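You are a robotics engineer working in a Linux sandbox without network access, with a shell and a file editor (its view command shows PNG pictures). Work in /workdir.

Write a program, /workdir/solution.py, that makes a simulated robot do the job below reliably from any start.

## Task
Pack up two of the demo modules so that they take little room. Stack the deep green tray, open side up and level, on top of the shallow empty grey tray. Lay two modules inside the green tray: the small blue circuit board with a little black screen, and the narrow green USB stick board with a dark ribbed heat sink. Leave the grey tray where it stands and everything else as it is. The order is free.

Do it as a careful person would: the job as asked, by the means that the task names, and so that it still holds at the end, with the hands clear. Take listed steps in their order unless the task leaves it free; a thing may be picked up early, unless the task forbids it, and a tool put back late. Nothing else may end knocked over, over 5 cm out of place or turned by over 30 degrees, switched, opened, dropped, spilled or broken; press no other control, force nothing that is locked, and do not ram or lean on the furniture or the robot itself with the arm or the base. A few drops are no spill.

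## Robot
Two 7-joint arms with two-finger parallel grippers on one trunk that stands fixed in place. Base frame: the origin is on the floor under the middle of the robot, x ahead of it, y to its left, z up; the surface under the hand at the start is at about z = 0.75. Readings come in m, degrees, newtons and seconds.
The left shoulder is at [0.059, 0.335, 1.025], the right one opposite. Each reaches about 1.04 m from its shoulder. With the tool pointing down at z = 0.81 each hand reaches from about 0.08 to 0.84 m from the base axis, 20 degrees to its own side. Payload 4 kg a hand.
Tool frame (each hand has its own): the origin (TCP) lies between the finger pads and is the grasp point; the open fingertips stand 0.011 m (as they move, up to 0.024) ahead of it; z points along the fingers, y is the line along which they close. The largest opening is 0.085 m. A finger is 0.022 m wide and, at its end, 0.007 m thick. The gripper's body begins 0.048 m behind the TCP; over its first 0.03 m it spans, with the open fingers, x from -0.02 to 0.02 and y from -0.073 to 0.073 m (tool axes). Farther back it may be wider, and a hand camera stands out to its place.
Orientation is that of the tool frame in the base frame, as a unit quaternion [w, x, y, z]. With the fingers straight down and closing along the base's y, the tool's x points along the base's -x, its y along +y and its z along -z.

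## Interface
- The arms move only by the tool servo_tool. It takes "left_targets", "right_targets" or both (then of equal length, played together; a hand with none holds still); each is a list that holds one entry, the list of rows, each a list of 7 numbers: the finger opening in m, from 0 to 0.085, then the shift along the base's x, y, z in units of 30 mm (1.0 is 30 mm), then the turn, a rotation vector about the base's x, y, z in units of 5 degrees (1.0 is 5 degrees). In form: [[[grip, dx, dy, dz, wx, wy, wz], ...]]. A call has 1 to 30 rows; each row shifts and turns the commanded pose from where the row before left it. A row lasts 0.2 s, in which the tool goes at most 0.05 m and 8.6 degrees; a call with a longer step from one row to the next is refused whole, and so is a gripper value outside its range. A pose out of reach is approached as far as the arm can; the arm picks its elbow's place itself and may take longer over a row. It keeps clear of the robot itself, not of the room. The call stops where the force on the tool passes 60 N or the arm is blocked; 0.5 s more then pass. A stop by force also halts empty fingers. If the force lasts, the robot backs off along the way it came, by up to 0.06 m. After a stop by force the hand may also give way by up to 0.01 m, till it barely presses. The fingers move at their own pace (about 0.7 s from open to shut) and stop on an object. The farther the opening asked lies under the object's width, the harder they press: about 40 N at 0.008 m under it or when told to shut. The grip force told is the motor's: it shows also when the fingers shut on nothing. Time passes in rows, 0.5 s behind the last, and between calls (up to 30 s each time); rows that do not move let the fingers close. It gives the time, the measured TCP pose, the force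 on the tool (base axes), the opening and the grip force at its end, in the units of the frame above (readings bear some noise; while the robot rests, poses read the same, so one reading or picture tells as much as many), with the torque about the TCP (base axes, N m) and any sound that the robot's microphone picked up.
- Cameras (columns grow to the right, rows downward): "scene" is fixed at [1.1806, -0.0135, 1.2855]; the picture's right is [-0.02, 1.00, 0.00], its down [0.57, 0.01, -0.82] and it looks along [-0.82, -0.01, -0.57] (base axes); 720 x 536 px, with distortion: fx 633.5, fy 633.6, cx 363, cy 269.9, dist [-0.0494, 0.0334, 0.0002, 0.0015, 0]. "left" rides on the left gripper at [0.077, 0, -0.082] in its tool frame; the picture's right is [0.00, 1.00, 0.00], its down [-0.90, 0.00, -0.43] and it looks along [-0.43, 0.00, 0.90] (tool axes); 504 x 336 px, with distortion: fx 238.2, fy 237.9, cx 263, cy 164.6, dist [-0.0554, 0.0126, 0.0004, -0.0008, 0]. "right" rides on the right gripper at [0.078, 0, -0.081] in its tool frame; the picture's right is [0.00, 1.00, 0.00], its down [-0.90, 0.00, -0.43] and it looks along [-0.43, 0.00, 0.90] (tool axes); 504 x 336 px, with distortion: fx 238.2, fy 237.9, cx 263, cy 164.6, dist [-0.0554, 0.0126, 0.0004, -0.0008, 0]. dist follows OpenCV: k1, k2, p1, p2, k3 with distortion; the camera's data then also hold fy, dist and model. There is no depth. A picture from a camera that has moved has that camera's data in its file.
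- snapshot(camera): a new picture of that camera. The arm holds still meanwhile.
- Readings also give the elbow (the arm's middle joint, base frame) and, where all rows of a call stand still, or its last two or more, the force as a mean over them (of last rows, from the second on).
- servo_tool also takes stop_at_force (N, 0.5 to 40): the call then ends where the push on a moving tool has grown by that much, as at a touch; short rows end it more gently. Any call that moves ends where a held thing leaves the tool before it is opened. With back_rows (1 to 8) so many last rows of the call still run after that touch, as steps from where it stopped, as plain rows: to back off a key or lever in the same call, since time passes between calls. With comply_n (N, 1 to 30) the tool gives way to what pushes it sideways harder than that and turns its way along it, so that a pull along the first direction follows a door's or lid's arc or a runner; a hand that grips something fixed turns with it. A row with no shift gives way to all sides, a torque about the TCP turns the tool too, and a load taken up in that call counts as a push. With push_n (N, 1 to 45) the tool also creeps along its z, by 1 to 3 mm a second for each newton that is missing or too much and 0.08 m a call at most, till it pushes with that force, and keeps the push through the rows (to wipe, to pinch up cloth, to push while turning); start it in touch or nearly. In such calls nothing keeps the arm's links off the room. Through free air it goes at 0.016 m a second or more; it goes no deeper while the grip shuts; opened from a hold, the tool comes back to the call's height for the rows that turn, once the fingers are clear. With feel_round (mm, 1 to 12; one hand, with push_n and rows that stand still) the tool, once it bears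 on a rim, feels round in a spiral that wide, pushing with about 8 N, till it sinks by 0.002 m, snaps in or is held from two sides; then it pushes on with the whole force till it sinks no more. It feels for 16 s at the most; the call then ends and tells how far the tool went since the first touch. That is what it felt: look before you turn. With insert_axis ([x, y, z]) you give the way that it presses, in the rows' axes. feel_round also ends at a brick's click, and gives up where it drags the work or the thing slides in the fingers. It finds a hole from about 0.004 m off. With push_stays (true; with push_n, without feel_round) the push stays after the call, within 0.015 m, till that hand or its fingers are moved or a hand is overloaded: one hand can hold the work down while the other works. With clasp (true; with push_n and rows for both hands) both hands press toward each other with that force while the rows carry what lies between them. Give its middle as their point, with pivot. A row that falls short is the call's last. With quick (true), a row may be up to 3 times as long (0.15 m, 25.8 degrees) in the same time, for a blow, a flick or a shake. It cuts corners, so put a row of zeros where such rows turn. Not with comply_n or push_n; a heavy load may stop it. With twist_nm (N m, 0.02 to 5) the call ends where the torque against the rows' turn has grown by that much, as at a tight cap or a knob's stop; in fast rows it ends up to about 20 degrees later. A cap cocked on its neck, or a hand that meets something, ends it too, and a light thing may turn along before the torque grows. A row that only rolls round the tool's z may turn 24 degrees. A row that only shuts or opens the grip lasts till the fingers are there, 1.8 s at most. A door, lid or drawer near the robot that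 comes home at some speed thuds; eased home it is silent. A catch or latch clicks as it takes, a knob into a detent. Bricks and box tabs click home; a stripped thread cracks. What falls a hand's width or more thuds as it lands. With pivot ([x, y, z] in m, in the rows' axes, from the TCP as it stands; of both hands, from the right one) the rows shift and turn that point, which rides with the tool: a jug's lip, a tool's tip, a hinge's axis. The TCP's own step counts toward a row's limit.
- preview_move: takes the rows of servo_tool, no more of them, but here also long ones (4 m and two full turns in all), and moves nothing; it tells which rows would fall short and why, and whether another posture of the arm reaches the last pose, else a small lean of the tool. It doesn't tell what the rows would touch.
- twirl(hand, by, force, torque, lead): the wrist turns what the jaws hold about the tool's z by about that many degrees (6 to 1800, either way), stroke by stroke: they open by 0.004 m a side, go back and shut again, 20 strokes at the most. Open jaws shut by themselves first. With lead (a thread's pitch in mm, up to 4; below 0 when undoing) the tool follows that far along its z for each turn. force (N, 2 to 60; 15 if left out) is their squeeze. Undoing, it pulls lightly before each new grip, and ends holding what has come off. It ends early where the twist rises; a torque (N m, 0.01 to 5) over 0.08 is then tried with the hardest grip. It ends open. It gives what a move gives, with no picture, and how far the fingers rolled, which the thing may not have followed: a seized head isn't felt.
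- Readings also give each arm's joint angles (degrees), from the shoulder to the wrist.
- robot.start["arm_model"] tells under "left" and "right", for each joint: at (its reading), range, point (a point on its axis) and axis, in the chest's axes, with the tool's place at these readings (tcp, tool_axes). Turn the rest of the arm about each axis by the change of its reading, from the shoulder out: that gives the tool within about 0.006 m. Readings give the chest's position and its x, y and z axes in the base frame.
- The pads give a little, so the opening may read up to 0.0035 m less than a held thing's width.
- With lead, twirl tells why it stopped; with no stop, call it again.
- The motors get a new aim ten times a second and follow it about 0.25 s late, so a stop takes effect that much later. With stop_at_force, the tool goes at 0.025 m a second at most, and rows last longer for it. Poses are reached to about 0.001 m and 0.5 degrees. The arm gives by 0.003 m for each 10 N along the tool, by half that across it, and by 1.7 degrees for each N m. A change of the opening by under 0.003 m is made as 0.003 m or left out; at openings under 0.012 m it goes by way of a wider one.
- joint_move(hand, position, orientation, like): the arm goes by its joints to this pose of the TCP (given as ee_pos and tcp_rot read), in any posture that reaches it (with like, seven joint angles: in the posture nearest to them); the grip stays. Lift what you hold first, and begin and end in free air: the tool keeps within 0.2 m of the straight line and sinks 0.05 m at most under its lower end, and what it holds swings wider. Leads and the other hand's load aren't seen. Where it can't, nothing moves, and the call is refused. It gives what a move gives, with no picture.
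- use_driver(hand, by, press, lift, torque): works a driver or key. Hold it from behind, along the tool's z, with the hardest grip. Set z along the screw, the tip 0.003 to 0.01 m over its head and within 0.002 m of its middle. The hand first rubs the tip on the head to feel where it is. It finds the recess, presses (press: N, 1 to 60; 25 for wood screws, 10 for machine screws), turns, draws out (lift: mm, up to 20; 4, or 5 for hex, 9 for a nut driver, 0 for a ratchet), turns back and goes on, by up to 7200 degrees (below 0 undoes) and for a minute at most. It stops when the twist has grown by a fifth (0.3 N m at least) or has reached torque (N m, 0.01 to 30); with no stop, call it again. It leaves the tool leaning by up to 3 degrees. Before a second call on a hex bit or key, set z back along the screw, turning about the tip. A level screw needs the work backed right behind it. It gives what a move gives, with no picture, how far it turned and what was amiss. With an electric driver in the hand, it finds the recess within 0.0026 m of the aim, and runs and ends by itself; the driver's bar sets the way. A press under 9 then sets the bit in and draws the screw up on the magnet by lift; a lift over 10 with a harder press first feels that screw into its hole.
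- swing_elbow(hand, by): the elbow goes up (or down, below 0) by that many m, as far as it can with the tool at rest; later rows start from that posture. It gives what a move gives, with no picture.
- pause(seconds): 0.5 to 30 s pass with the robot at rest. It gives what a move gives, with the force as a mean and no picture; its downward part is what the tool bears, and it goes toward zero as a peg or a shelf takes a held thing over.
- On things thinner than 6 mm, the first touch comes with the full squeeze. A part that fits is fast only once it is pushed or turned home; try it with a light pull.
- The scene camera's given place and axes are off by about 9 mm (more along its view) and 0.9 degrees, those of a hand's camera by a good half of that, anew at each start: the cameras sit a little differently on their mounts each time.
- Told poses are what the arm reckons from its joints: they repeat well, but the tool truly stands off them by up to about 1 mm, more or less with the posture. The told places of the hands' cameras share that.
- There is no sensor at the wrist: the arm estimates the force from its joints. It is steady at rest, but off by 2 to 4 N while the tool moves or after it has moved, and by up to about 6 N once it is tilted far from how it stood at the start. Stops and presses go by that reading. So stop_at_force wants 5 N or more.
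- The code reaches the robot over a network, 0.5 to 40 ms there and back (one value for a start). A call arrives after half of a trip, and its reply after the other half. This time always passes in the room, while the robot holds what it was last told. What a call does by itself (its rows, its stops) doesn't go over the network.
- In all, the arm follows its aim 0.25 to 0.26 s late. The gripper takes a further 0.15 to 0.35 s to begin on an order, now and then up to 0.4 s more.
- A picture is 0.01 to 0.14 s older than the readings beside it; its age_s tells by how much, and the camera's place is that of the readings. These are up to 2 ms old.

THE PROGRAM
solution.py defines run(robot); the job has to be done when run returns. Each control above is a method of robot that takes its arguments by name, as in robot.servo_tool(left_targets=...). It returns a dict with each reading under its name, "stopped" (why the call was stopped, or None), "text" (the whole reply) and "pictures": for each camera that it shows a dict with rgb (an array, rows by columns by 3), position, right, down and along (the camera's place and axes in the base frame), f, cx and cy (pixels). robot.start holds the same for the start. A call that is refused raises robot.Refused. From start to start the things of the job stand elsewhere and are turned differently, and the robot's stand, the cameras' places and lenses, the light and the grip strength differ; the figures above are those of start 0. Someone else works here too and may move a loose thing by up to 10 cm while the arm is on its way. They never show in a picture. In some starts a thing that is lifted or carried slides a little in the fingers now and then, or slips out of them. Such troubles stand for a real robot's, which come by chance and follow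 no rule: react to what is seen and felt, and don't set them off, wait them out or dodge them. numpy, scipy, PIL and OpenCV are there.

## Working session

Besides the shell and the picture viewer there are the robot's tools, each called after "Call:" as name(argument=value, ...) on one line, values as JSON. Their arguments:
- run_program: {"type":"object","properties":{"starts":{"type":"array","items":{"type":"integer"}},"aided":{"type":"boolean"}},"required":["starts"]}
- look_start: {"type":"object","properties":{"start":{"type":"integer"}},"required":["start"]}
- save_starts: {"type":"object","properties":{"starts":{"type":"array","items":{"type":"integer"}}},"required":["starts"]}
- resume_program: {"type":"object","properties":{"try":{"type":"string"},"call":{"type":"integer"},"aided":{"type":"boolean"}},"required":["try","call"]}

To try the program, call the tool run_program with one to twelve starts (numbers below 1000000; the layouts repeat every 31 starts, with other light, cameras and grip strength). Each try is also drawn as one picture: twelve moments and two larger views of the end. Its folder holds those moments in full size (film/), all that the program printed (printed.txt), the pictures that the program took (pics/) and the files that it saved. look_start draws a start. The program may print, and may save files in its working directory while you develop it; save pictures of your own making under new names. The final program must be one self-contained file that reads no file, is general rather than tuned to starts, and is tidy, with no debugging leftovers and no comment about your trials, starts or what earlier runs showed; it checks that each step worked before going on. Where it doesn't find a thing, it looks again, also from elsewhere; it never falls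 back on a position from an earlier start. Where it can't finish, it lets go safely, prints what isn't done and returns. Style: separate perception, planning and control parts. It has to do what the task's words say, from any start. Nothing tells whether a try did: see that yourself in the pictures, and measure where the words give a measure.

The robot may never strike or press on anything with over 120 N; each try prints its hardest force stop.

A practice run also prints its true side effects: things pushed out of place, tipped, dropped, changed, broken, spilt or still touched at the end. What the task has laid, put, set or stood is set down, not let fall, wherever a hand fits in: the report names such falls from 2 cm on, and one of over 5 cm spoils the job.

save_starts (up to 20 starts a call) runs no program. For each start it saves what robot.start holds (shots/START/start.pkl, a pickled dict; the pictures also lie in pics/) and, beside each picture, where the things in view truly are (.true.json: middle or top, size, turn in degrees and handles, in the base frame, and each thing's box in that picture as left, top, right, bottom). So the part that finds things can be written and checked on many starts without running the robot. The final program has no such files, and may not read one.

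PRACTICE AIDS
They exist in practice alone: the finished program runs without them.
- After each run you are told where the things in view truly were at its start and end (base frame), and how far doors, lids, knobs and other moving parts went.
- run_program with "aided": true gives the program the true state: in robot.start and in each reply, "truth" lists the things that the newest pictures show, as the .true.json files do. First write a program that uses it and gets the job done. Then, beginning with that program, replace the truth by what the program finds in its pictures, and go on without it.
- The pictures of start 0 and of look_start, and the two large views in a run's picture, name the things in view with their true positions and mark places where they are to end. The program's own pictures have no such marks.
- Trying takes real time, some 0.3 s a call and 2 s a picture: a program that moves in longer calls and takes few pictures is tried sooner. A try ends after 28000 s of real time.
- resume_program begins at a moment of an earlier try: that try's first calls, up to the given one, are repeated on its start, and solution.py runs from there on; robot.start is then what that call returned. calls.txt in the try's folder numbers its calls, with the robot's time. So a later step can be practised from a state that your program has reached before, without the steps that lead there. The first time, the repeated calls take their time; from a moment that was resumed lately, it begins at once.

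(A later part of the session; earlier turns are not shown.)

```bash
cd /workdir && sed -n 1,600p solution.py
```

```text
"""Lay the blue board and the USB stick board in the green tray, then stack it on the grey tray.

The file has five parts: known geometry, perception, planning, control and the job itself.
Lengths are in metres, angles in degrees, and poses are 4 x 4 matrices in the base frame.
"""
import contextlib
import copy
import functools
import itertools
from dataclasses import dataclass, replace

import cv2
import numpy as np
from scipy import ndimage, optimize, spatial
from scipy.sparse import csgraph
from scipy.spatial.transform import Rotation

# ======================================================================================
# Geometry: frames, the hand and the things of the job
# ======================================================================================

TABLE = 0.750
UP = np.array([0.0, 0.0, 1.0])

WIDEST = 0.085
PAD_HALF = 0.011
CAMERA_AT = np.array([0.077, 0.0, -0.0815])
CAMERA_AXES = np.array([[0.0, 1.0, 0.0], [-0.9026, 0.0, -0.4305], [-0.4305, 0.0, 0.9026]])


def wrap(angle, period=360.0):
    return (angle + period / 2) % period - period / 2


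def bearing(vector):
    return np.degrees(np.arctan2(vector[1], vector[0]))


def flat(angle):
    """The level unit vector with this bearing."""
    return np.array([np.cos(np.radians(angle)), np.sin(np.radians(angle)), 0.0])


def turn(vector):
    """The matrix of a rotation vector."""
    return Rotation.from_rotvec(vector, degrees=True).as_matrix()


def frame(origin, axes=np.eye(3)):
    pose = np.eye(4)
    pose[:3, :3], pose[:3, 3] = axes, origin
    return pose


def carry(pose, points):
    """Points given in a pose's frame, expressed in the frame outside it."""
    return np.asarray(points) @ pose[:3, :3].T + pose[:3, 3]


def inverse(pose):
    return np.linalg.inv(pose)


def alignment(axes, direction):
    """The least turn that lays one of some axes along a direction."""
    ways = np.concatenate([axes, -axes])
    return Rotation.align_vectors([direction], [ways[np.argmax(ways @ direction)]])[0].as_rotvec(degrees=True)


def lean(pose):
    """The turn that would set a thing down flat on its nearest long face."""
    return alignment(pose[:3, 1:3].T, UP)


def corners(box):
    """The corners of a box (x0, x1, y0, y1, z0, z1)."""
    return np.array(list(itertools.product(box[0:2], box[2:4], box[4:6])))


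def depth_outside(points, pose, boxes):
    """For each point, how far it is from the nearest of some boxes; below zero inside one."""
    local, boxes = carry(inverse(pose), points)[:, None], np.asarray(boxes)
    beyond = np.maximum(boxes[:, 0::2] - local, local - boxes[:, 1::2])
    return (np.linalg.norm(np.maximum(beyond, 0), axis=2) + np.minimum(beyond.max(axis=2), 0)).min(axis=1)


def fingertip(opening):
    """How far the fingertips stand ahead of the TCP; the fingers swing on an arc."""
    return np.sqrt(0.0575 ** 2 - (opening / 2 - 0.0057) ** 2) - 0.033


def finger_boxes(opening):
    """Boxes round the fingers and their links, in the tool frame."""
    y, z = opening / 2, fingertip(opening)
    one_side = [(-0.011, 0.011, y, y + 0.008, z - 0.010, z),
                (-0.011, 0.011, y, y + 0.013, z - 0.024, z - 0.010),
                (-0.013, 0.013, y, y + 0.018, z - 0.036, z - 0.024),
                (-0.019, 0.019, y, y + 0.018, z - 0.059, z - 0.036),
                (-0.014, 0.014, y, y + 0.025, z - 0.046, z - 0.036),
                (-0.014, 0.014, y, y + 0.032, z - 0.059, z - 0.046),
                (-0.020, 0.020, 0.0, max(0.062, y + 0.031), -0.095, min(-0.045, z - 0.059))]
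    return one_side + [(a, b, -d, -c, e, f) for a, b, c, d, e, f in one_side]


def hand_boxes(opening):
    """Boxes round the whole hand: fingers, palm, wrist and camera."""
    return finger_boxes(opening) + [(-0.038, 0.038, -0.043, 0.043, -0.142, -0.075),
                                    (-0.046, 0.046, -0.046, 0.046, -0.330, -0.142),
                                    (0.030, 0.100, -0.045, 0.045, -0.130, -0.060)]


@dataclass(frozen=True, eq=False)
class Thing:
    """A thing as coloured boxes. Its origin is the middle of its foot; x runs along its length.

    holds lists the places, from its middle, where the fingers may take a module; the first is best.
    """
    name: str
    size: np.ndarray
    boxes: np.ndarray
    colours: np.ndarray
    is_tray: bool
    holds: np.ndarray

    @property
    def hull(self):
        x, y, z = self.size
        return -x / 2, x / 2, -y / 2, y / 2, 0.0, z

    def middle(self, pose):
        return carry(pose, UP * self.size[2] / 2)

    def outline(self, pose):
        return carry(pose, corners(self.hull))

    def bottom(self, pose):
        return self.outline(pose)[:, 2].min()

    def standing(self, place, floor, axes):
        """The pose with these axes that has its middle over a place and its lowest corner on a floor."""
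        pose = frame(np.zeros(3), axes)
        return frame([*(place[:2] - self.middle(pose)[:2]), floor - self.bottom(pose)], axes)

    def shift(self, pose, other):
        """How far its corners lie apart, at most, between two poses."""
        return np.linalg.norm(self.outline(pose) - self.outline(other), axis=1).max()


def build(name, size, parts, holds=(), is_tray=False):
    """A Thing from measures in mm. A part is a box and the colours of its top, sides and, maybe, underside."""
    boxes = np.array([part[0] for part in parts], np.float32)
    colours = np.array([(part[1], part[2], part[-1]) for part in parts], np.float32)
    return Thing(name, np.array(size) / 1000, boxes / 1000, colours, is_tray, np.array(holds) / 1000)


def build_tray(name, side, height, wall, floor, shades):
    """A square tray; the shades are those of its rim, outside, inside, floor edge and floor."""
    rim, outside, inside, edge, middle = shades
    half = side / 2
    parts = [((-half + 1, half - 1, -half + 1, half - 1, 0, floor), edge, outside)]
    for share, inset in ((0.4, 0.1), (0.75, 0.2), (1.0, 0.35)):
        shade, inner = np.add(edge, share * np.subtract(middle, edge)), half * (1 - inset)
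        parts += [((-inner, inner, -inner, inner, 1, floor + inset), shade, shade)]
    for outer, inner, shade in ((half, half - wall / 2, outside), (half - wall / 2, half - wall, inside)):
        for low, high in ((-outer, -inner), (inner, outer)):
            parts += [((low, high, -outer, outer, 0, height), rim, shade),
                      ((-outer, outer, low, high, 0, height), rim, shade)]
    return build(name, (side, side, height), parts, is_tray=True)


def build_board():
    blue, olive, pale, black = (28, 58, 112), (108, 126, 54), (165, 175, 160), (6, 6, 6)
    white, steel, shadow = (200, 205, 210), (135, 132, 125), (16, 17, 15)
    parts = [((-32.5, 32.5, -14.3, 14.3, 12.4, 14), blue, pale, shadow),
             ((-32.5, 32.5, -14.3, 14.3, 1.5, 3), shadow, (85, 100, 48), olive),
             ((-26, 26, -10, 8, 3, 12.4), shadow, shadow),
             ((-26, 26, 8, 13, 3, 12.4), shadow, (42, 40, 40)),
             ((-35.5, -30, -4, 7, 3.5, 5), (70, 68, 70), (70, 68, 70)),
             ((-11.7, 14.2, -11.3, 11.3, 14, 15.4), black, black),
             ((-15.2, 15, -12.1, 12.1, 14, 15.3), steel, steel),
             ((18.3, 27.1, -4.4, 4.4, 14, 16.5), (150, 140, 120), steel)]
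    parts += [((-25.5, -20.1, y - 1.7, y + 1.7, 14, 15.7), (195, 188, 175), white) for y in (-6.5, 0, 6.5)]
    parts += [((x - half, x + half, -14.5, -9, 3, 5.8), steel, (90, 88, 80))
              for x, half in ((-20, 5.5), (9, 3.8), (21.5, 3.8))]
    for x, y in itertools.product((-28.6, 28.6), (-10.7, 10.7)):
        parts += [((x - 3, x + 3, y - 3, y + 3, 13.9, 14.1), white, white),
                  ((x - 0.9, x + 0.9, y - 0.9, y + 0.9, 13.9, 14.2), shadow, shadow),
                  ((x - 2, x + 2, y - 2, y + 2, 0, 12.4), steel, (90, 88, 80), (40, 40, 38))]
    return build("blue board", (66, 29, 16), parts, [(x, 0, 0) for x in (0, -9, 9, -18, 18)])


def build_stick():
    green, light_green, chip = (32, 105, 70), (78, 126, 58), (58, 56, 54)
    metal, plug, groove = (190, 186, 178), (140, 128, 112), (78, 73, 68)
    parts = [((-43, 30, -12.7, 12.7, 3.5, 5.1), green, light_green),
             ((30, 43, -6, 6, 4, 7), plug, plug),
             ((-40, -12, -11, 11, 0, 3.5), metal, metal),
             ((12, 22, -5.5, 5.5, 0.5, 3.5), chip, chip),
             ((-5.5, 7.3, -7, 7, 4.6, 5.7), (180, 182, 155), metal),
             ((-42.8, -5.5, -12, 12, 5.1, 9), groove, metal)]
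    parts += [((26.1, 28.9, y - 1.4, y + 1.4, 4.6, 5.5), (170, 175, 160), metal) for y in (-5.7, 5.7)]
    parts += [((-42.8, -5.5, y - 0.8, y + 0.8, 9, 17.5), (145, 140, 132), (130, 124, 116))
              for y in np.linspace(-11.4, 11.4, 6)]
    parts += [((-42.8, -5.5, y - 0.1, y + 0.1, 5.1, 17.5), plug, metal) for y in (-12.3, 12.3)]
    return build("USB stick board", (86, 26, 17), parts, [(-19, 0, 0), (-12, 0, 0), (-28, 0, 0), (16, 0, -4.5)])


GREEN_WALL, GREEN_FLOOR = 0.003, 0.002
GREEN = build_tray("green tray", 150, 28, GREEN_WALL * 1000, GREEN_FLOOR * 1000,
                   [(42, 60, 46), (66, 92, 73), (33, 62, 42), (21, 44, 27), (41, 82, 49)])
GREY = build_tray("grey tray", 104, 12, 2, 2,
                  [(120, 120, 120), (158, 156, 154), (128, 125, 125), (88, 87, 88), (130, 130, 132)])
BOARD, STICK = build_board(), build_stick()
MODULES = (BOARD, STICK)
THINGS = (GREY, GREEN, *MODULES)


# ======================================================================================
# Perception: pictures in, poses and heights out
# ======================================================================================

WOOD = np.array([208.0, 198.0, 176.0], np.float32)
TINT = np.array([[0.333, 0.333, 0.333], [-0.5, -0.3, 0.8], [-0.7, 1.4, -0.7]], np.float32).T
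COARSE, FINE = (4, 4, 2.5, 1.5, 1), (2.5, 1.5, 1)
LIES = tuple(turn([roll, 0, 0]) for roll in (0, 180, 90, -90))


def features(rgb):
    """Log brightness, blueness and greenness: a change of exposure only shifts the first."""
    return np.log(np.maximum(rgb, 0) + np.float32(20)) @ TINT


def blur(image, sigma):
    return cv2.GaussianBlur(image, (0, 0), sigma, borderType=cv2.BORDER_REPLICATE)


def spread(image, known, sigma):
    """A smooth image that follows the known pixels and fills in the others."""
    weight = known.astype(np.float32)[..., None]
    both = np.concatenate([image * weight, weight], axis=2)
    both = blur(both, sigma) + 0.01 * blur(both, 3 * sigma) + 1e-5 * both.mean(axis=(0, 1))
    return both[..., :-1] / np.maximum(both[..., -1:], 1e-12)


def sample(image, pixels):
    """The image's values at an array of (column, row) places; zero outside it."""
    grid = np.asarray(pixels, np.float32)
    values = cv2.remap(image, grid.reshape(-1, *grid.shape[-2:]), None, cv2.INTER_LINEAR)
    return values.reshape(grid.shape[:-1] + image.shape[2:])


def to_pixels(lens, local):
    return local[..., :2] / np.maximum(local[..., 2:], 0.01) * lens[[0, 1], [0, 1]] + lens[:2, 2]


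def white_balance(rgb):
    """Channel gains that give the bright part of a picture the tint of the table's wood."""
    pixels = rgb.reshape(-1, 3).astype(np.float32)
    pixels = pixels[pixels.max(axis=1) < 253]
    level = pixels.mean(axis=1)
    gains = WOOD / np.median(pixels[level >= np.percentile(level, 85)], axis=0)
    return np.clip(gains / gains.mean(), 0.85, 1.15)


class View:
    """An undistorted picture, the pinhole camera that took it, and which pixels show the room."""

    def __init__(self, picture, gains, mount_error=np.eye(4), opening=None):
        self.lens = np.array([[picture["f"], 0, picture["cx"]],
                              [0, picture.get("fy", picture["f"]), picture["cy"]], [0, 0, 1.0]])
        dist = np.array(picture.get("dist", np.zeros(5)), float)
        self.rgb = cv2.undistort(picture["rgb"], self.lens, dist).astype(np.float32) * np.float32(gains)
        self.open = cv2.undistort(np.ones(self.rgb.shape[:2], np.float32), self.lens, dist)
        axes = np.column_stack([picture[name] for name in ("right", "down", "along")])
        told = frame(picture["position"], Rotation.from_matrix(axes).as_matrix())
        self.pose = told @ mount_error
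        self.tool = told @ inverse(frame(CAMERA_AT, CAMERA_AXES.T))
        self.backdrop = np.zeros_like(self.open)
        if opening is not None:
            for box in finger_boxes(opening):
                self.hide(carry(self.tool, corners(box)))

    def silhouette(self, points):
        """The outline in the picture of a convex body with these corners."""
        return cv2.convexHull(np.round(self.project(points)).astype(np.int32))

    def hide(self, points):
        cv2.fillConvexPoly(self.open, self.silhouette(points), 0)
        cv2.polylines(self.open, [self.silhouette(points)], True, 0, 4)

    def without(self, bodies):
        view = copy.copy(self)
        view.open = self.open.copy()
        for points in bodies:
            view.hide(points)
        return view

    def against(self, body):
        """This view with a body marked that makes a background of its own."""
        view = copy.copy(self)
        view.backdrop = cv2.fillConvexPoly(np.zeros_like(self.open), self.silhouette(body), 1)
        return view

    def project(self, points):
        return to_pixels(self.lens, (np.asarray(points) - self.pose[:3, 3]) @ self.pose[:3, :3])

    def rays(self, pixels):
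        plane = (pixels - self.lens[:2, 2]) / self.lens[[0, 1], [0, 1]]
        return np.concatenate([plane, np.ones_like(plane[..., :1])], axis=-1) @ self.pose[:3, :3].T

    def at_height(self, pixels, z):
        """Where the pixels' rays come down to a height."""
        rays = self.rays(pixels)
        return self.pose[:3, 3] + rays * ((z - self.pose[2, 3]) / np.minimum(rays[..., 2], -0.05))[..., None]


def find_mount_error(views):
    """How a hand camera sits off its told place, from where its wide open fingers show.

    The fingers keep their place in all pictures, so the brightest value of each pixel shows
    them against a light ground. Gives None while one of their edges lacks contrast.
    """
    brightest = np.max([view.rgb.mean(axis=2) for view in views], axis=0)
    y, z = WIDEST / 2, fingertip(WIDEST)
    edges = [((0.0103, y + 0.0015, z - 0.0007), (0.0103, y + 0.0055, z - 0.0007), (0, 0, 1)),
             ((-0.006, y, z), (0.007, y, z), (0, -1, 0)),
             ((-PAD_HALF, y, z - 0.006), (-PAD_HALF, y, z - 0.033), (0, -1, 0))]
    points = np.concatenate([np.linspace(start, end, 12) for start, end, _ in edges])
    outward = np.repeat([out for _, _, out in edges], 12, axis=0)
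    points, outward = (np.concatenate([one, one * [1, -1, 1]]) @ CAMERA_AXES.T
                       for one in (points - CAMERA_AT, outward))

    def contrast(errors, span):
        """For errors (shift in mm, roll), how much lighter it is just outside each edge than inside."""
        errors = np.atleast_2d(errors)
        rolls = turn(errors[:, 3:] * UP)
        outside, inside = (sample(brightest, to_pixels(views[0].lens, (
            points + side * span * outward - errors[:, None, :3] / 1000) @ rolls)) for side in (1, -1))
        return ((outside - inside) / (outside + inside + 20)).reshape(len(errors), 6, -1).mean(axis=2)

    grid = np.array(list(itertools.product(range(-14, 15, 2), range(-14, 15, 2), range(-22, 23, 2), [0.0])))
    error = grid[np.argmax(contrast(grid, 0.002).sum(axis=1))]
    for span in (0.0015, 0.0006):
        error = optimize.minimize(lambda trial: -contrast(trial, span).sum(), error, method="Nelder-Mead",
                                  options={"initial_simplex": error + 0.7 * np.eye(5, 4)}).x
    if np.any(contrast(error, 0.002) < [0.12, 0.45, 0.35] * 2):
        return None
    return frame(error[:3] / 1000, turn(error[3] * UP))


def cast(thing, pose, origins, rays):
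    """For rays toward a thing at a pose: whether they hit it, how far along, and the colour there."""
    origins, rays = carry(inverse(pose), origins).astype(np.float32), rays @ pose[:3, :3]
    slope = (1 / np.where(np.abs(rays) < 1e-9, 1e-9, rays)).astype(np.float32)
    enter, leave = [], []
    for axis in range(3):
        low, high = ((thing.boxes[:, 2 * axis + end] - origins[..., axis, None]) * slope[..., axis, None]
                     for end in (0, 1))
        enter.append(np.minimum(low, high))
        leave.append(np.maximum(low, high))
    first = np.maximum.reduce(enter)
    first[(first >= np.minimum.reduce(leave)) | (first < 0)] = np.inf
    box = first.argmin(axis=-1)[..., None]
    depth = np.take_along_axis(first, box, -1)[..., 0]
    axis = np.argmax([np.take_along_axis(one, box, -1)[..., 0] for one in enter], axis=0)
    outward = -np.sign(np.take_along_axis(rays, axis[..., None], -1)[..., 0])
    light = 0.45 + 0.55 * np.maximum(outward * pose[2, axis], 0)
    face = np.where(axis == 2, np.where(outward > 0, 0, 2), 1)
    return np.isfinite(depth), depth, thing.colours[box[..., 0], face] * light[..., None]


class Patch:
    """A thing drawn at a pose over its surroundings in one view, to be compared with that view."""

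    def __init__(self, view, thing, pose, sigma):
        self.view, self.usable = view, False
        hull = view.project(thing.outline(pose))
        low, high = np.maximum(hull.min(axis=0), 0), np.minimum(hull.max(axis=0), view.open.shape[::-1])
        if np.any(high - low < 4):
            return
        self.step = step = max(0.4, np.linalg.norm(high - low) / (130 if thing.is_tray else 85))
        self.origin = low - (3 * sigma + 6) * step
        pixels = np.dstack(np.meshgrid(*(np.arange(a, b, step) for a, b in zip(self.origin, high + low - self.origin))))
        jitter = np.random.default_rng(0).uniform(-step / 2, step / 2, pixels.shape)
        eye = view.pose[:3, 3]
        hit, depth, colour = cast(thing, pose, eye, view.rays(pixels + jitter))
        shown = sample(view.open, pixels) > 0.99
        if (hit & shown).sum() < 60:
            return
        gap, nearest = ndimage.distance_transform_edt(~hit, return_indices=True)
        crop = np.mean([sample(view.rgb, pixels + np.array(shift) * step)
                        for shift in itertools.product((-0.25, 0.25), repeat=2)], axis=0)
        self.image = spread(crop, shown, sigma)
        backdrop = blur(sample(view.backdrop, pixels), np.hypot(sigma, 0.8 / step))
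        ground = sum(zone[..., None] * spread(crop, shown & (gap > sigma + 1.5) & (zone > 0.8), sigma + 1.5)
                     for zone in (backdrop, 1 - backdrop) if zone.max() > 0.01)
        layers = blur(np.dstack([colour * hit[..., None], hit]).astype(np.float32), 0.8 / step)
        layers = spread(layers, shown, sigma)
        drawn, cover = layers[..., :3], layers[..., 3:]
        core = hit & shown & (cover[..., 0] >= min(0.9, np.median(cover[hit & shown])))
        gain = np.median((self.image - (1 - cover) * ground)[core].sum(axis=1) / drawn[core].sum(axis=1))
        used = shown & (gap < 2 * np.hypot(sigma, 0.8 / step) + 1)
        self.points = carry(inverse(pose), eye + view.rays(pixels) * depth[tuple(nearest)][..., None])[used]
        self.expected = features(np.clip(gain, 0.4, 2.2) * drawn + (1 - cover) * ground)[used]
        self.ground, self.core = features(ground)[used], core[used]
        whole = cv2.contourArea(cv2.convexHull(hull.astype(np.float32)))
        self.share = (hit & shown).sum() * step ** 2 / max(whole, 1)
        self.usable = True

    def seen(self, pose):
        """What the view shows at the drawn points, were the thing at this pose."""
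        places = (self.view.project(carry(pose, self.points)) - self.origin) / self.step
        return features(sample(self.image, np.clip(places, 0, np.array(self.image.shape[1::-1]) - 1)))

    def scores(self, pose):
        """How much of what stands out the drawing explains, and how alike its inside is; each is 1 at best."""
        seen = self.seen(pose)
        left, whole = (np.sum((seen - other) ** 2) for other in (self.expected, self.ground))
        a, b = (values[self.core] - [values[self.core, 0].mean(), 0, 0] for values in (seen, self.expected))
        return 1 - left / max(whole, 1e-6), 2 * np.sum(a * b) / max(np.sum(a * a) + np.sum(b * b), 1e-6)


def nudge(thing, pose, change):
    """The pose shifted (mm) and turned (degrees) about the thing's middle, in base axes."""
    middle = thing.middle(pose)
    return frame(middle + change[:3] / 1000, turn(change[3:])) @ frame(-middle) @ pose


@dataclass
class Sighting:
    """A pose, the scores of its match, and how much of the thing was in view."""
    pose: np.ndarray
    explained: float = 0.0
    alike: float = 0.0
    share: float = 0.0

    @property
    def quality(self):
        return (self.explained + self.alike) / 2

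    @property
    def sure(self):
        return self.quality > 0.72 and self.share > 0.35


def fit(views, thing, pose, sigmas=COARSE):
    """Slide and turn a pose at its height, from coarse to fine, until the drawn thing matches the views best."""
    steps = np.eye(6)[[0, 1, 5]] * 0.5
    for sigma in (*sigmas, None):
        patches = [patch for patch in (Patch(view, thing, pose, sigma or 1) for view in views) if patch.usable]
        if not patches:
            return Sighting(pose)
        if sigma is None:
            break
        expected = np.concatenate([patch.expected for patch in patches])

        def misfit(trial):
            return np.concatenate([patch.seen(trial) for patch in patches]) - expected

        for _ in range(5):
            residual = misfit(pose)
            size = np.linalg.norm(residual, axis=1, keepdims=True)
            weight = 1 / np.sqrt(1 + (size / max(2.5 * np.median(size), 0.25)) ** 2)
            slopes = np.stack([((misfit(nudge(thing, pose, step)) - residual) * weight).ravel() for step in steps])
            normal = slopes @ slopes.T
            change = -np.linalg.solve(normal + (1e-3 * np.trace(normal) / len(steps) + 1e-9) * np.eye(len(steps)),
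                                      slopes @ (residual * weight).ravel()) @ steps
            pose = nudge(thing, pose, np.clip(change, -3 * sigma, 3 * sigma))
            if np.abs(change).max() < 0.05 * sigma:
                break
    shares = [patch.share for patch in patches]
    return Sighting(pose, *np.average([patch.scores(pose) for patch in patches], axis=0, weights=shares), max(shares))


def propose(view, thing, floor, lie=np.eye(3), count=4):
    """Likely poses of a thing that rests on a level floor, by matching its top view to the picture's."""
    cell = thing.size[0] / 26
    heights = (corners(thing.hull) @ lie.T)[:, 2]
    z = floor + 0.65 * np.ptp(heights)
    rows, columns = view.open.shape
    reach = view.at_height(np.array([[0, 0], [columns, 0], [0, rows], [columns, rows]], float), z)
    low, high = np.maximum(reach.min(axis=0)[:2], [0.1, -1.1]), np.minimum(reach.max(axis=0)[:2], [1.15, 1.1])
    if np.any(high - low < 4 * cell):
        return []
    x, y = np.meshgrid(*(np.arange(a, b, cell) for a, b in zip(low, high)))
    pixels = view.project(np.dstack([x, y, np.full_like(x, z)]))
    span = np.linalg.norm(view.pose[:3, 3] - [*(low + high) / 2, z])
    shown = sample(view.open, pixels) > 0.99
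    top = features(sample(blur(view.rgb, max(0.3, 0.3 * cell * view.lens[0, 0] / span)), pixels))
    top = np.where(shown[..., None], top, spread(top, shown, 2) * np.float32([1, 0, 0]))
    power = np.sum(top ** 2, axis=2)

    side = (np.arange(3 * 45) - 67) * cell / 3
    above = np.dstack([*np.meshgrid(side, side), np.ones((len(side),) * 2)])
    best, best_yaw = np.zeros_like(power), np.zeros_like(power)
    hit, _, colour = cast(thing, thing.standing(np.zeros(2), 0, lie), above, np.broadcast_to(-UP, above.shape))
    sheet = np.dstack([np.where(hit[..., None], colour, WOOD if thing.is_tray else colour[hit].mean(axis=0)), hit])
    for yaw in range(0, 90 if thing.is_tray else 360, 10):
        turned = cv2.warpAffine(sheet.astype(np.float32), cv2.getRotationMatrix2D((67, 67), -yaw, 1),
                                hit.shape, borderMode=cv2.BORDER_REPLICATE)
        small = blur(cv2.resize(turned, (45, 45), interpolation=cv2.INTER_AREA), 0.6)
        mask = (small[..., 3] > 0.5).astype(np.float32)
        mask = cv2.dilate(mask, np.ones((7, 7))) if thing.is_tray else mask
        model = features(small[..., :3])
        usual = np.average(model[..., 0], weights=mask)
        model[..., 0] -= usual
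        model *= mask[..., None]
        match = sum(cv2.filter2D(top[..., k], -1, model[..., k], borderType=cv2.BORDER_CONSTANT) for k in range(3))
        energy, level = (cv2.filter2D(image, -1, mask, borderType=cv2.BORDER_CONSTANT)
                         for image in (power, top[..., 0]))
        off_level = np.maximum(np.abs(level / mask.sum() - usual) - 0.35, 0)
        score = 2 * match / (energy - level ** 2 / mask.sum() + np.sum(model ** 2) + 4 * mask.sum() * off_level ** 2)
        best_yaw[score > best] = yaw
        best = np.maximum(best, score)
    peaks = np.argwhere((best == ndimage.maximum_filter(best, 9)) & (best > 0.2))
    return [thing.standing(np.array([x[peak], y[peak]]), floor, turn(UP * best_yaw[peak]) @ lie)
            for peak in sorted(map(tuple, peaks), key=lambda peak: -best[peak])[:count]]


def detect(view, thing, floor=TABLE, lies=LIES[:1]):
    """What looks like the thing in one view, the best match first."""
    sightings = [fit([view], thing, pose) for lie in lies for pose in propose(view, thing, floor, lie)]
    return sorted((one for one in sightings if one.quality > 0.45 and one.share > 0.25), key=lambda one: -one.quality)


def dense(points):
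    """The points without the stray ones."""
    return points[spatial.KDTree(points).query_ball_point(points, 0.006, return_length=True) >= 5]


def groups(points, link):
    """The points in groups that, seen from above, hang together by links of this length."""
    tree = spatial.KDTree(points[:, :2])
    links = tree.sparse_distance_matrix(tree, link, output_type="coo_matrix")
    count, labels = csgraph.connected_components(links, directed=False)
    return [points[labels == label] for label in range(count)]


def solid(points):
    """The points without the small groups high in the air, which are chance matches."""
    return np.concatenate([points[:0]] + [group for group in groups(dense(points), 0.012)
                                          if len(group) > (group[:, 2].min() - TABLE) / 0.001])


def raised_points(views, middle, radius=0.22, cell=0.0016):
    """Points of edges and patterns that stand above the table round a place, from several views.

    Each ray from the middle of the cameras gets the height at which the views' edges agree best.
    """
    side = np.arange(-radius, radius, cell)
    ground = np.dstack([*np.meshgrid(middle[0] + side, middle[1] + side), np.full((len(side),) * 2, TABLE)])
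    rays = np.mean([view.pose[:3, 3] for view in views], axis=0) - ground
    rays /= rays[..., 2:]
    heights = np.arange(-0.016, 0.09, 0.002)
    images = []
    for view in views:
        level, shown = features(view.rgb)[..., :1], view.open > 0.99
        images.append(np.dstack([spread(level, shown, 0.9) - spread(level, shown, 2.5),
                                 cv2.erode(view.open, np.ones((7, 7)))]))
    agreement, strength = [], []
    for height in heights:
        taken = np.array([sample(image, view.project(ground + height * rays)) for view, image in zip(views, images)])
        shown = (taken[..., 1] > 0.99).astype(np.float32)
        count = shown.sum(axis=0)
        slopes = np.array(np.gradient(taken[..., 0], axis=(1, 2))) * shown * (count >= 4) / np.maximum(count, 1)
        energy = np.sum(slopes ** 2, axis=(0, 1)) * count
        shared = (np.sum(slopes.sum(axis=1) ** 2, axis=0) * count - energy) / np.maximum(count - 1, 1)
        agreement.append(blur(shared, 1.5) / (blur(energy, 1.5) + 0.00005))
        strength.append(shared)
    best = np.argmax(agreement, axis=0)
    rival = np.max(np.where(np.abs(heights[:, None, None] - heights[best]) > 0.011, agreement, 0), axis=0)
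    agreement, strength = (np.take_along_axis(np.array(one), best[None], 0)[0] for one in (agreement, strength))
    sure = (agreement > np.maximum(0.55, rival + 0.2)) & (strength > 0.3 * ndimage.maximum_filter(strength, 5))
    points = (ground + heights[best][..., None] * rays)[sure]
    low = points[points[:, 2] < TABLE + 0.006, 2]
    points[:, 2] += TABLE + 0.001 - np.median(low) if len(low) > 100 else 0.0
    return dense(points[points[:, 2] > TABLE + 0.006])


def fit_relief(thing, pose, points, eye):
    """The pose with the height and lean that bring a thing's upper faces to the raised points."""
    rays = points[:, None] + 0.002 * np.array([np.zeros(3), *map(flat, range(0, 360, 90))]) - eye
    hit, depth, _ = cast(thing, pose, eye, rays)
    tops = np.where(hit, eye[2] + rays[..., 2] * depth, 0).max(axis=1)
    middle = thing.middle(pose)
    used = tops > (middle[2] if thing.is_tray else 0)
    if used.sum() < 30:
        return pose
    terms = np.column_stack([np.ones(used.sum()), (points[used] - middle)[:, :2] / 0.03])
    rise, *slopes = optimize.least_squares(
        lambda plane: np.append(terms @ plane - 1000 * (points[:, 2] - tops)[used], plane[1:]),
        np.zeros(3), loss="soft_l1").x
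    along_x, along_y = np.degrees(np.arctan(np.divide(slopes, 30)))
    return nudge(thing, pose, np.array([*(rise * (eye - middle) / (eye - middle)[2]), along_y, -along_x, 0]))


def measure(views, thing, pose, points, floors_at):
    """The full pose of a thing; floors_at gives the heights that it may rest on at a place."""
    eye = np.mean([view.pose[:3, 3] for view in views], axis=0)
    first = sighting = fit(views, thing, pose)
```

```bash
cd /workdir && sed -n 600,1150p solution.py
```

```text
    first = sighting = fit(views, thing, pose)
    for _ in range(4):
        pose = fit_relief(thing, sighting.pose, points, eye)
        if thing.shift(pose, sighting.pose) < 0.003:
            break
        sighting = fit(views, thing, pose, FINE)
    if sighting.quality < first.quality - 0.1:
        sighting, pose = first, first.pose
    middle, tipping = thing.middle(pose), alignment(pose[:3, :3].T, UP)
    for floor in floors_at(thing, middle):
        resting = thing.standing(middle, floor, turn(tipping) @ pose[:3, :3])
        if abs(thing.middle(resting) - middle)[2] < 0.006 and np.linalg.norm(tipping) < (3.5 if thing is GREEN else 9):
            return fit(views, thing, resting, FINE)
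    return sighting


def texture(view):
    """Local contrast and tint, which change little with the light, and which pixels show the room."""
    shown = view.open > 0.99
    smooth = spread(features(view.rgb), shown, 1.2)
    detail = smooth[..., :1] - spread(smooth[..., :1], shown, 4)
    contrast = detail / np.sqrt(spread(detail ** 2, shown, 4) + 0.0025)
    return np.dstack([contrast / 6, smooth[..., 1:], view.open])


def slides(amounts):
    """The moves that flat pads allow, for rows of two shifts (mm) and a turn about the line on which they close."""
    moves = np.tile(np.eye(4), (len(amounts), 1, 1))
    moves[:, [0, 2], 3], moves[:, :3, :3] = amounts[:, :2] / 1000, turn(amounts[:, 2:] * [0, 1, 0])
    return moves


def find_slide(thing, held, before, after):
    """How a thing has moved in the fingers between two views, or None; held is its first pose in the tool frame."""
    pose, eye = before.tool @ held, before.pose[:3, 3]
    covered = cv2.erode(before.open - before.without([thing.outline(pose)]).open, np.ones((3, 3)))
    pixels = np.random.default_rng(0).permutation(np.argwhere(covered > 0.99))[:900, ::-1]
    hit, depth, _ = cast(thing, pose, eye, before.rays(pixels))
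    if hit.sum() < 100:
        return None
    points = carry(inverse(before.tool), eye + before.rays(pixels[hit]) * depth[hit, None])
    pattern, image = sample(texture(before), pixels[None, hit])[..., :3], texture(after)

    def misfit(amounts):
        """It grows as the pattern fails to match, is hidden, has gone far or has left the pads."""
        amounts = np.atleast_2d(amounts)
        moves = slides(amounts)
        moved = points @ moves[:, :3, :3].transpose(0, 2, 1) + moves[:, None, :3, 3]
        seen, shown = np.split(sample(image, after.project(carry(after.tool, moved))), [3], axis=2)
        match, new, old = (np.sum(shown * one, axis=(1, 2)) for one in (seen * pattern, seen ** 2, pattern ** 2))
        off_pads = depth_outside((inverse(moves) @ [0, 0, 0.012, 1])[:, :3], held, [thing.hull]) - 0.012
        return (-match / np.sqrt(new * old + 1e-6) - 0.3 * shown.mean(axis=(1, 2))
                + 0.03 * np.linalg.norm(amounts / [20, 10, 30], axis=1) + 50 * np.maximum(off_pads, 0))

    grid = np.array(list(itertools.product(range(-21, 22, 3), range(-6, 22, 3), range(-48, 49, 6))), float)
    best = min((optimize.minimize(lambda amounts: misfit(amounts)[0], start, method="Nelder-Mead",
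                                  options={"initial_simplex": start + 2 * np.eye(4, 3), "xatol": 0.2})
                for start in grid[np.argsort(misfit(grid))[:4]]), key=lambda result: result.fun)
    return slides(best.x[None])[0] if best.fun < misfit(np.zeros(3))[0] - 0.04 else None


def lumps(points, around, count=4):
    """The groups of points that are small enough for a module, nearest first, as (top's middle, bearing, slope)."""
    found = []
    for group in groups(points, 0.008):
        if len(group) >= 15:
            axes = np.linalg.eigh(np.cov(group[:, :2].T))[1]
            spans = group[:, :2] @ axes
            middle = (spans.min(axis=0) + spans.max(axis=0)) / 2
            slope, top = np.polyfit(spans[:, 1] - middle[1], group[:, 2], 1)
            if np.all(np.ptp(spans, axis=0) < [0.05, 0.11]):
                found.append((np.array([*axes @ middle, top]), bearing(axes[:, 1]), np.degrees(np.arctan(slope))))
    return sorted(found, key=lambda lump: np.linalg.norm((lump[0] - around)[:2]))[:count]


def detect_tumbled(view, module, points, around, floors_at):
    """What looks like a module that lies any way up, leans or stands on end, where something is raised."""
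    poses = []
    for top, yaw, slope in lumps(points, around):
        floor, incline = floors_at(module, top)[0], turn(UP * yaw) @ turn([0, -slope, 0])
        for lie, flip, slide in itertools.product(LIES, (0, 180), (0, -0.02, 0.02)):
            middle, axes = top + incline @ [slide, 0, -0.005], incline @ turn(UP * flip) @ lie
            rise = middle[2] - module.middle(module.standing(middle, 0, axes))[2]
            poses.append(module.standing(middle, max(floor, rise), axes))
        for end, side in itertools.product((90, -90), repeat=2):
            poses.append(module.standing(top, floor, turn(UP * (yaw + side)) @ turn([0, end, 0])))
    return sorted((fit([view], module, pose, (4, 4, 2)) for pose in poses), key=lambda one: -one.quality)


def brightest_ground(view, around):
    """The middle of the widest bright stretch of table that a view shows near a point."""
    side = np.arange(-0.3, 0.3, 0.01)
    grid = np.dstack([*np.meshgrid(around[0] + side, around[1] + side), np.full((len(side),) * 2, TABLE)])
    light = sample(view.rgb.mean(axis=2) * view.open, view.project(grid))
    return grid.reshape(-1, 3)[np.argmax(ndimage.gaussian_filter(light, 6, mode="constant"))]


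class Camera:
    """One camera, with what has been learnt about its colours and its mount."""

    def __init__(self, first_picture):
        self.gains = white_balance(first_picture["rgb"])
        self.mount_error = np.eye(4)
        self.calibrated = False

    def view(self, picture, opening=None):
        return View(picture, self.gains, self.mount_error, opening)

    def calibrate(self, views):
        error = find_mount_error(views)
        if error is not None:
            self.mount_error, self.calibrated = error, True


# ======================================================================================
# Planning: where the hand goes to look, to grip, to carry and to set down
# ======================================================================================

WRIST = 0.3095
SHORTEST, LONGEST = 0.290, 0.720
SWIVEL = 100
TILTS = range(-25, 51, 5)
HOVER = 0.065
ROOM = 0.009
LANE = 0.026


@dataclass(frozen=True, eq=False)
class Stance:
    """A pose of the hand in which the fingers close along a level line.

    The heading is the side that the camera is on; the fingers tilt that way from straight down.
    """
    position: np.ndarray
    heading: float
    tilt: float

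    @property
    def axes(self):
        (cos_h, cos_t), (sin_h, sin_t) = (wave(np.radians([self.heading, self.tilt])) for wave in (np.cos, np.sin))
        return np.array([[cos_t * cos_h, sin_h, sin_t * cos_h],
                         [cos_t * sin_h, -cos_h, sin_t * sin_h],
                         [sin_t, 0.0, -cos_t]])

    @property
    def pose(self):
        return frame(self.position, self.axes)

    def moved(self, shift):
        return replace(self, position=self.position + shift)

    def at_height(self, z):
        return self.moved(UP * (z - self.position[2]))

    def following(self, before, after):
        """The stance that goes along with a thing which has slid from one pose to another."""
        change = after @ inverse(before)
        return Stance(carry(change, self.position), self.heading + bearing(change[:3, 0]), self.tilt)


def stance_of(position, axes):
    return Stance(np.asarray(position, float), bearing(axes[:, 1]) + 90,
                  np.degrees(np.arctan2(axes[2, 0], -axes[2, 2])))


@dataclass(frozen=True, eq=False)
class Reach:
    """Which stances one arm can take, judged by how far its wrist is from its shoulder."""
    side: str
    shoulder: np.ndarray

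    def outward(self, point):
        return bearing(point - self.shoulder)

    def swivel(self, stance):
        return wrap(stance.heading - self.outward(stance.position))

    def to_wrist(self, stance):
        return stance.position - WRIST * stance.axes[:, 2] - self.shoulder

    def allows(self, stance):
        """Whether the arm reaches a stance and also the place from which it comes down to it."""
        wrist, swivel = self.to_wrist(stance), self.swivel(stance)
        return abs(swivel) <= SWIVEL and stance.tilt * np.cos(np.radians(swivel)) > -15 and all(
            SHORTEST < np.linalg.norm(wrist + UP * lift) < LONGEST for lift in (0, HOVER))

    def awkwardness(self, stance):
        """A cost for being turned, tilted or across the robot's middle."""
        across = max(0.0, -stance.position[1] * np.sign(self.shoulder[1]))
        return (self.swivel(stance) / 90) ** 2 + abs(stance.tilt) / 30 + across / 0.15

    def drawn_in(self, stance):
        wrist = self.to_wrist(stance)
        excess = np.hypot(*wrist[:2]) - np.sqrt((LONGEST + 0.005) ** 2 - wrist[2] ** 2)
        return stance.moved(-max(excess, 0) * flat(bearing(wrist)))

    def between(self, start, goal, step, swivel=None):
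        """Stances along the line to a goal, turning the way round that keeps the wrist untwisted."""
        first = self.outward(start.position) + (self.swivel(start) if swivel is None else swivel)
        change = np.array([self.outward(goal.position) + self.swivel(goal) - first, goal.tilt - start.tilt])
        way = goal.position - start.position
        count = int(max(np.linalg.norm(way) / step, np.linalg.norm(change) / min(7.5, 300 * step))) + 1
        return [self.drawn_in(Stance(start.position + share * way, *([first, start.tilt] + share * change)))
                for share in np.arange(1, count + 1) / count]

    def rest(self):
        return Stance(self.shoulder + [0.36, 0.08 * np.sign(self.shoulder[1]), 0.02], 0.0, 10.0)

    def watching(self, point, height=0.24, sight=CAMERA_AXES[2], swivel=0.0):
        """A stance that has the camera this high over a point, and the point on a line of sight."""
        for tilt in range(20, 63, 3):
            stance = Stance(point, self.outward(point) + swivel, tilt)
            ray = stance.axes @ sight
            stance = stance.moved(ray / ray[2] * height - stance.axes @ CAMERA_AT)
            if np.linalg.norm(self.to_wrist(stance)) < LONGEST - 0.02:
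                break
        return stance


def survey_ring(stance):
    """Stances round a first one that give views for telling heights."""
    ahead, left = flat(stance.heading), flat(stance.heading + 90)
    return [stance.moved(a * ahead + b * left)
            for a, b in ((0.015, 0.03), (-0.035, 0.045), (-0.07, 0.0), (-0.035, -0.045), (0.015, -0.03))]


def pillars(tops, cell=0.004):
    """Points that fill the room from each of these points down to the table."""
    heights = np.arange(0, tops[:, 2].max(initial=TABLE) - TABLE, cell)
    points = (tops[:, None] - heights[:, None] * UP).reshape(-1, 3)
    points = points[points[:, 2] > TABLE]
    return points[np.unique(np.round(points / cell), axis=0, return_index=True)[1]]


def body_points(thing, pose):
    """Points that fill a module, or the walls of a tray."""
    grid = np.array(list(itertools.product(*(np.linspace(low, high, int((high - low) / 0.004) + 2)
                                             for low, high in np.reshape(thing.hull, (3, 2))))))
    if thing.is_tray:
        grid = grid[np.abs(grid[:, :2]).max(axis=1) > thing.size[0] / 2 - 0.0045]
    return carry(pose, grid)


def gap(points, pose, boxes):
    """The least distance between points and boxes, counted up to 0.02."""
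    bounds = np.asarray(boxes).reshape(-1, 3, 2)
    local = carry(inverse(pose), points)
    near = np.all((local > bounds.min(axis=(0, 2)) - 0.02) & (local < bounds.max(axis=(0, 2)) + 0.02), axis=1)
    return depth_outside(points[near], pose, boxes).min(initial=0.02)


def crowding(distance, wanted=ROOM):
    """A cost for having less room than wanted."""
    return (max(0.0, wanted - distance) / 0.003) ** 2 if distance > 0.0005 else np.inf


def cheapest(options, surcharge):
    """The least sum of an option's cost and its surcharge, and that option (None if none will do)."""
    least, best = np.inf, None
    for cost, option in sorted(options, key=lambda pair: pair[0]):
        if cost >= least:
            break
        total = cost + surcharge(option)
        if total < least:
            least, best = total, option
    return least, best


@dataclass(frozen=True, eq=False)
class Grip:
    """A way to take a thing: its width between the pads, and how wide they open to get round it."""
    reach: Reach
    stance: Stance
    width: float
    opening: float

    def squared(self, pose):
        """The thing's pose once the closing fingers have turned it square between them."""
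        twist = turn(alignment(pose[:3, :3].T, self.stance.axes[:, 1]))
        return frame(self.stance.position, twist) @ frame(-self.stance.position) @ pose

    def resembles(self, other):
        a, b = self.stance, other.stance
        return (self.reach is other.reach and np.linalg.norm(a.position - b.position) < 0.012
                and abs(wrap(a.heading - b.heading)) < 12 and abs(a.tilt - b.tilt) < 12)


@functools.lru_cache(maxsize=None)
def bite(tilt, width):
    """How far ahead of the TCP the pads' lowest centimetre lies, and how far below it they end."""
    pad = np.array(list(itertools.product(np.linspace(-PAD_HALF, PAD_HALF, 12), [0.0],
                                          fingertip(width) - np.linspace(0, 0.03, 16))))
    pad = pad @ Stance(np.zeros(3), 0.0, tilt).axes.T
    return pad[pad[:, 2] < pad[:, 2].min() + 0.010, 0].mean(), -pad[:, 2].min()


def turns_to_right(thing, pose):
    """How many quarter turns from screen up the board comes to lie if let go at a pose. Nothing else needs any."""
    return int(np.searchsorted([55, 108], np.degrees(np.arccos(np.clip(pose[2, 2], -1, 1))))) if thing is BOARD else 0


def pinches(reaches, point, lowest, heading, width, least_tilt=0):
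    """The reachable stances that close on a point with the fingertips at a height, by arm and tilt."""
    for tilt in TILTS[TILTS.index(least_tilt):]:
        ahead, below = bite(tilt, width)
        stance = Stance(point - ahead * flat(heading), heading, tilt).at_height(lowest + below)
        yield from ((reach, stance) for reach in reaches if reach.allows(stance))


def module_grips(reaches, module, pose):
    """Grips across a module's width, askew if need be, or from end to end; each with a cost."""
    half_height = np.ptp(corners(module.hull) @ (turn(lean(pose)) @ pose[:3, :3])[2]) / 2
    on_end = abs(pose[2, 0]) > 0.9
    least_tilt = TILTS[0] if turns_to_right(module, pose) or abs(pose[2, 0]) > 0.3 else 0
    for quarter in range(0, 4, 2 if on_end else 1):
        square = bearing(pose[:3, 2 if on_end else 0]) + 90 * quarter
        width = np.ptp(module.outline(pose) @ flat(square + 90))
        if width > WIDEST - 0.014:
            continue
        if quarter % 2:
            holds = np.outer([0.0, -0.007, 0.007], flat(square))
            ways = itertools.product(holds, range(-10, 11, 5), [0.007], [0.014, 0.02])
        else:
            holds = module.holds @ pose[:3, :3].T
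            ways = itertools.product(holds, range(-30, 31, 5), [0.003, 0.006], [0.011, 0.018])
        for hold, skew, rise, play in ways:
            point = module.middle(pose) + hold
            lowest = point[2] - half_height + rise
            if lowest < module.bottom(pose) + 0.002:
                continue
            slant = np.radians(abs(skew))
            opening = min(WIDEST, width / np.cos(slant) + 2 * PAD_HALF * np.tan(slant) + play)
            cost = ((skew / 14) ** 2 + np.linalg.norm(hold - holds[0]) / 0.012 + rise / 0.004
                    + 2.0 * (quarter % 2) + 1.0 * (play < 0.015))
            for reach, stance in pinches(reaches, point, lowest, square + skew, width, least_tilt):
                yield cost + reach.awkwardness(stance), Grip(reach, stance, width, opening)


def tray_grips(reaches, tray, pose):
    """Pinches of a tray's wall; each with a cost."""
    for quarter, hold in itertools.product(range(4), (0.0, -0.02, 0.02)):
        wall = pose @ frame(np.zeros(3), turn(UP * 90 * quarter))
        point = carry(wall, [hold, (tray.size[1] - GREEN_WALL) / 2, tray.size[2] / 2])
        for heading in bearing(wall[:3, 0]) + np.array([0, 180]):
            for reach, stance in pinches(reaches, point, point[2] - 0.007, heading, GREEN_WALL):
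                cost = abs(hold) / 0.01 + stance.tilt / 30 + reach.awkwardness(stance)
                yield cost, Grip(reach, stance, GREEN_WALL, 0.025)


def spots_in_tray(pose, module):
    """Places for a module in the green tray as (cost, middle, bearing); those that leave most room are cheapest."""
    end = 0.053 - module.size[0] / 2
    alongs = [0.0] + [side * (end + more) for side in (-1, 1) for more in (0.0, 0.007, 0.014)]
    for yaw, along, across in itertools.product(range(0, 360, 45), alongs,
                                                LANE * np.array([-1.3, -1, -0.7, 0, 0.7, 1, 1.3])):
        cost = abs(abs(along) - end) / 0.015 + abs(abs(across) - LANE) / 0.012 + 3.0 * (yaw % 90 != 0)
        middle = carry(pose, along * flat(yaw) + across * flat(yaw + 90) + UP * GREEN_FLOOR)
        yield cost, middle, bearing(pose[:3, 0]) + yaw


def spots_on_tray(pose):
    """Places for the green tray on the grey one as (cost, middle, bearing); square on is cheapest."""
    for yaw in range(0, 360, 15):
        yield 3.0 * (yaw % 90 != 0), carry(pose, UP * GREY.size[2]), bearing(pose[:3, 0]) + yaw


def release_opening(width):
    return min(WIDEST, max(width + 0.011, 0.022))


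def landing_tilts(start, thing, held):
    """Tilts of the hand for setting a thing down; held is its pose in the tool frame.

    It is laid on its nearest face if the hand can tilt so far. What stands on end may be laid
    either way, and a tipped board that is held from end to end may be rolled toward screen up.
    """
    pose = start.pose @ held
    upright = turn(-lean(pose)) @ UP @ start.axes
    tilts = [start.tilt, np.clip(np.degrees(np.arctan2(upright[0], -upright[2])), TILTS[0], TILTS[-1])]
    if abs(pose[2, 0]) > 0.7 or abs(held[1, 0]) > 0.9 and turns_to_right(thing, pose):
        tilts += TILTS[::5]
    return np.unique(np.round(tilts))


def plan_landing(reach, start, thing, held, width, spots, obstacles):
    """The cost and the stance for setting a held thing down; if it must be taken again, amid the spots."""
    amid = np.mean([middle for _, middle, _ in spots], axis=0)
    options = []
    for tilt in landing_tilts(start, thing, held):
        tilted = Stance(np.zeros(3), 0.0, tilt).pose @ held
        turns, askew = turns_to_right(thing, tilted), np.sum((lean(tilted) / 8) ** 2)
        for cost, middle, yaw in spots:
            stance = Stance(np.zeros(3), yaw - bearing(tilted[:3, 0]), tilt)
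            pose = stance.pose @ held
            stance = stance.moved(thing.standing(middle, middle[2], pose[:3, :3])[:3, 3] - pose[:3, 3])
            if reach.allows(stance):
                cost = 40 * turns + np.linalg.norm(middle - amid) / 0.005 if turns else cost
                effort = abs(wrap(stance.heading - start.heading)) / 90
                effort += np.linalg.norm(stance.position - start.position) / 0.15
                options.append((cost + askew + effort + reach.awkwardness(stance), stance))
    hand = hand_boxes(release_opening(width))
    return cheapest(options, lambda stance: crowding(gap(obstacles, stance.pose, hand))
                    + crowding(gap(obstacles, stance.pose @ held, [thing.hull])))


def plan_grip(reaches, thing, pose, obstacles, spots, obstacles_at_spots, failed):
    """The best grip that also lets the thing be set down on one of the spots, or None."""
    own = body_points(thing, pose)
    landings = {}

    def surcharge(grip):
        tool, tip = grip.stance.pose, fingertip(grip.width)
        sweep = (-PAD_HALF, PAD_HALF, -grip.opening / 2, grip.opening / 2, tip - 0.024, tip)
        cost = 6.0 * sum(grip.resembles(other) for other in failed)
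        cost += crowding(gap(obstacles, tool, hand_boxes(grip.opening) + [sweep]))
        if cost < np.inf:
            cost += crowding(gap(own, tool, hand_boxes(grip.opening)), 0.005)
        if cost == np.inf:
            return cost
        squared = grip.squared(pose)
        if not thing.is_tray and thing.shift(squared, pose) > 0.002:
            cost += min(crowding(gap(obstacles, squared, [thing.hull]), 0.004), 6.0)
        held = inverse(tool) @ squared
        key = grip.reach, *np.round(held[:3].ravel() / 0.03)
        if key not in landings:
            landings[key] = plan_landing(grip.reach, grip.stance, thing, held, grip.width, spots,
                                         obstacles_at_spots)[0]
        return cost + max(0.0, landings[key] - 4) / 2

    grips = tray_grips if thing.is_tray else module_grips
    return cheapest(grips(reaches, thing, pose), surcharge)[1]


def lifted(stance, thing, held, level):
    """The stance over this one that has the held thing's lowest corner at a level."""
    return stance.moved(UP * (level - thing.bottom(stance.pose @ held)))


def plan_route(reach, start, goal, thing, held, width, obstacles):
    """Stops, a short leg apart, that carry a held thing from over start to over goal as low as is clear of all."""
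    hand = hand_boxes(width)
    room = 2 * ROOM if thing.is_tray else ROOM
    lowest = thing.bottom(goal.pose @ held) + room

    def clear(stance):
        pose = stance.pose @ held
        return (thing.bottom(pose) > lowest - ROOM / 2 and gap(obstacles, pose, [thing.hull]) > room
                and gap(obstacles, stance.pose, hand) > ROOM / 2)

    detours = [None] + [start.moved(length * flat(angle)) for length in (0.06, 0.14) for angle in range(0, 360, 45)]
    detours[1:] = sorted((via for via in detours[1:] if reach.allows(via)),
                         key=lambda via: np.linalg.norm(via.position - goal.position))
    for level, via in itertools.product(lowest + np.arange(0.002, 0.08, 0.003), detours):
        bends = [lifted(stance, thing, held, level) for stance in (start, via, goal) if stance is not None]
        stretches = [reach.between(a, b, 0.01) for a, b in zip(bends, bends[1:])]
        if all(clear(stance) for stretch in stretches for stance in stretch):
            return bends[:1] + [stop for stretch in stretches for stop in reversed(stretch[::-5])]
    return None


def plan_drag(reaches, module, pose, obstacles, target):
    """An arm and two stances for drawing a module into the open, toward a target, with the shut fingertips."""
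    def hindrance(shift):
        near = depth_outside(obstacles, frame(shift) @ pose, [module.hull]) < 0.012
        return near.sum() / 50 + np.linalg.norm(module.middle(pose) + shift - target) / 0.01

    shift = min((0.03 * flat(angle) for angle in range(0, 360, 15)), key=hindrance)
    point, own = module.middle(pose) + pose[:3, :3] @ module.holds[0], body_points(module, pose)
    top = own[np.linalg.norm((own - point)[:, :2], axis=1) < PAD_HALF, 2].max()
    options = [(reach.awkwardness(stance) + stance.tilt / 10, (reach, stance, stance.moved(shift)))
               for heading in range(0, 360, 15) for reach, stance in pinches(reaches, point, top, heading, 0.0)]
    return cheapest(options, lambda drag: crowding(gap(obstacles, drag[1].pose, hand_boxes(0.0))))[1]


# ======================================================================================
# Control: moving one arm and its fingers
# ======================================================================================

FAST, CAREFUL, GENTLE = 0.035, 0.018, 0.004
TOUCH = 7.0
FELL_SHORT = "the arm fell short"
EASY_POSTURE = [0.0, 20.0, 0.0, 100.0, 0.0, 50.0, 0.0]


class Setback(Exception):
    """A step didn't work out; the job looks again and goes on from what it finds."""


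class FellShort(Setback):
    """The arm didn't get to where it was sent, though nothing stopped it."""


class Arm:
    """One arm with its hand camera. It keeps track of the pose that it was last told to hold."""

    def __init__(self, robot, side):
        self.robot, self.side, self.reading = robot, side, robot.start
        model = robot.start["arm_model"][side]
        self.reach = Reach(side, np.add(model["point"][1], robot.start["chest position"]))
        self.roll_sense = np.sign(np.dot(model["axis"][6], UP))
        self.camera = Camera(robot.start["pictures"][side])
        self.aim, self.opening_asked, self.resting = self.measured(), WIDEST, False

    def measured(self):
        w, x, y, z = self.reading[f"{self.side}_tcp_rot"]
        return frame(self.reading[f"{self.side}_ee_pos"], Rotation.from_quat([x, y, z, w]).as_matrix())

    @property
    def stance(self):
        return stance_of(self.aim[:3, 3], self.aim[:3, :3])

    @property
    def opening(self):
        return self.reading[f"{self.side}_opening"]

    @property
    def joints(self):
        return np.array(self.reading[f"{self.side}_joint angles"])

    def play(self, poses, **guard):
        """Run through poses, one a row. Gives the reason if the arm stopped or fell short, else None."""
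        self.resting = False
        for first in range(0, len(poses), 30):
            rows, before = [], self.aim
            for pose in poses[first:first + 30]:
                spin = Rotation.from_matrix(pose[:3, :3] @ before[:3, :3].T).as_rotvec(degrees=True)
                rows.append([self.opening_asked, *((pose - before)[:3, 3] / 0.03).tolist(), *(spin / 5).tolist()])
                before = pose
            try:
                self.reading = self.robot.servo_tool(**{f"{self.side}_targets": [rows]}, **guard)
            except self.robot.Refused as refusal:
                return str(refusal)
            self.aim = before
            reason = self.reading["stopped"]
            if not reason and np.linalg.norm((self.measured() - self.aim)[:3, 3]) > 0.006:
                reason = FELL_SHORT
            if reason:
                self.aim = self.measured()
                return reason
        return None

    def move(self, *stops, step=FAST):
        """Go through stances in free air."""
        path, start = [], self.stance
        roll = self.roll_sense * self.joints[6]
        swivel = roll + wrap(self.reach.swivel(start) - roll)
        for stop in stops:
            path += self.reach.between(start, stop, step, swivel)
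            path.append(path[-1])
            start, swivel = stop, None
        reason = self.play([stance.pose for stance in path])
```

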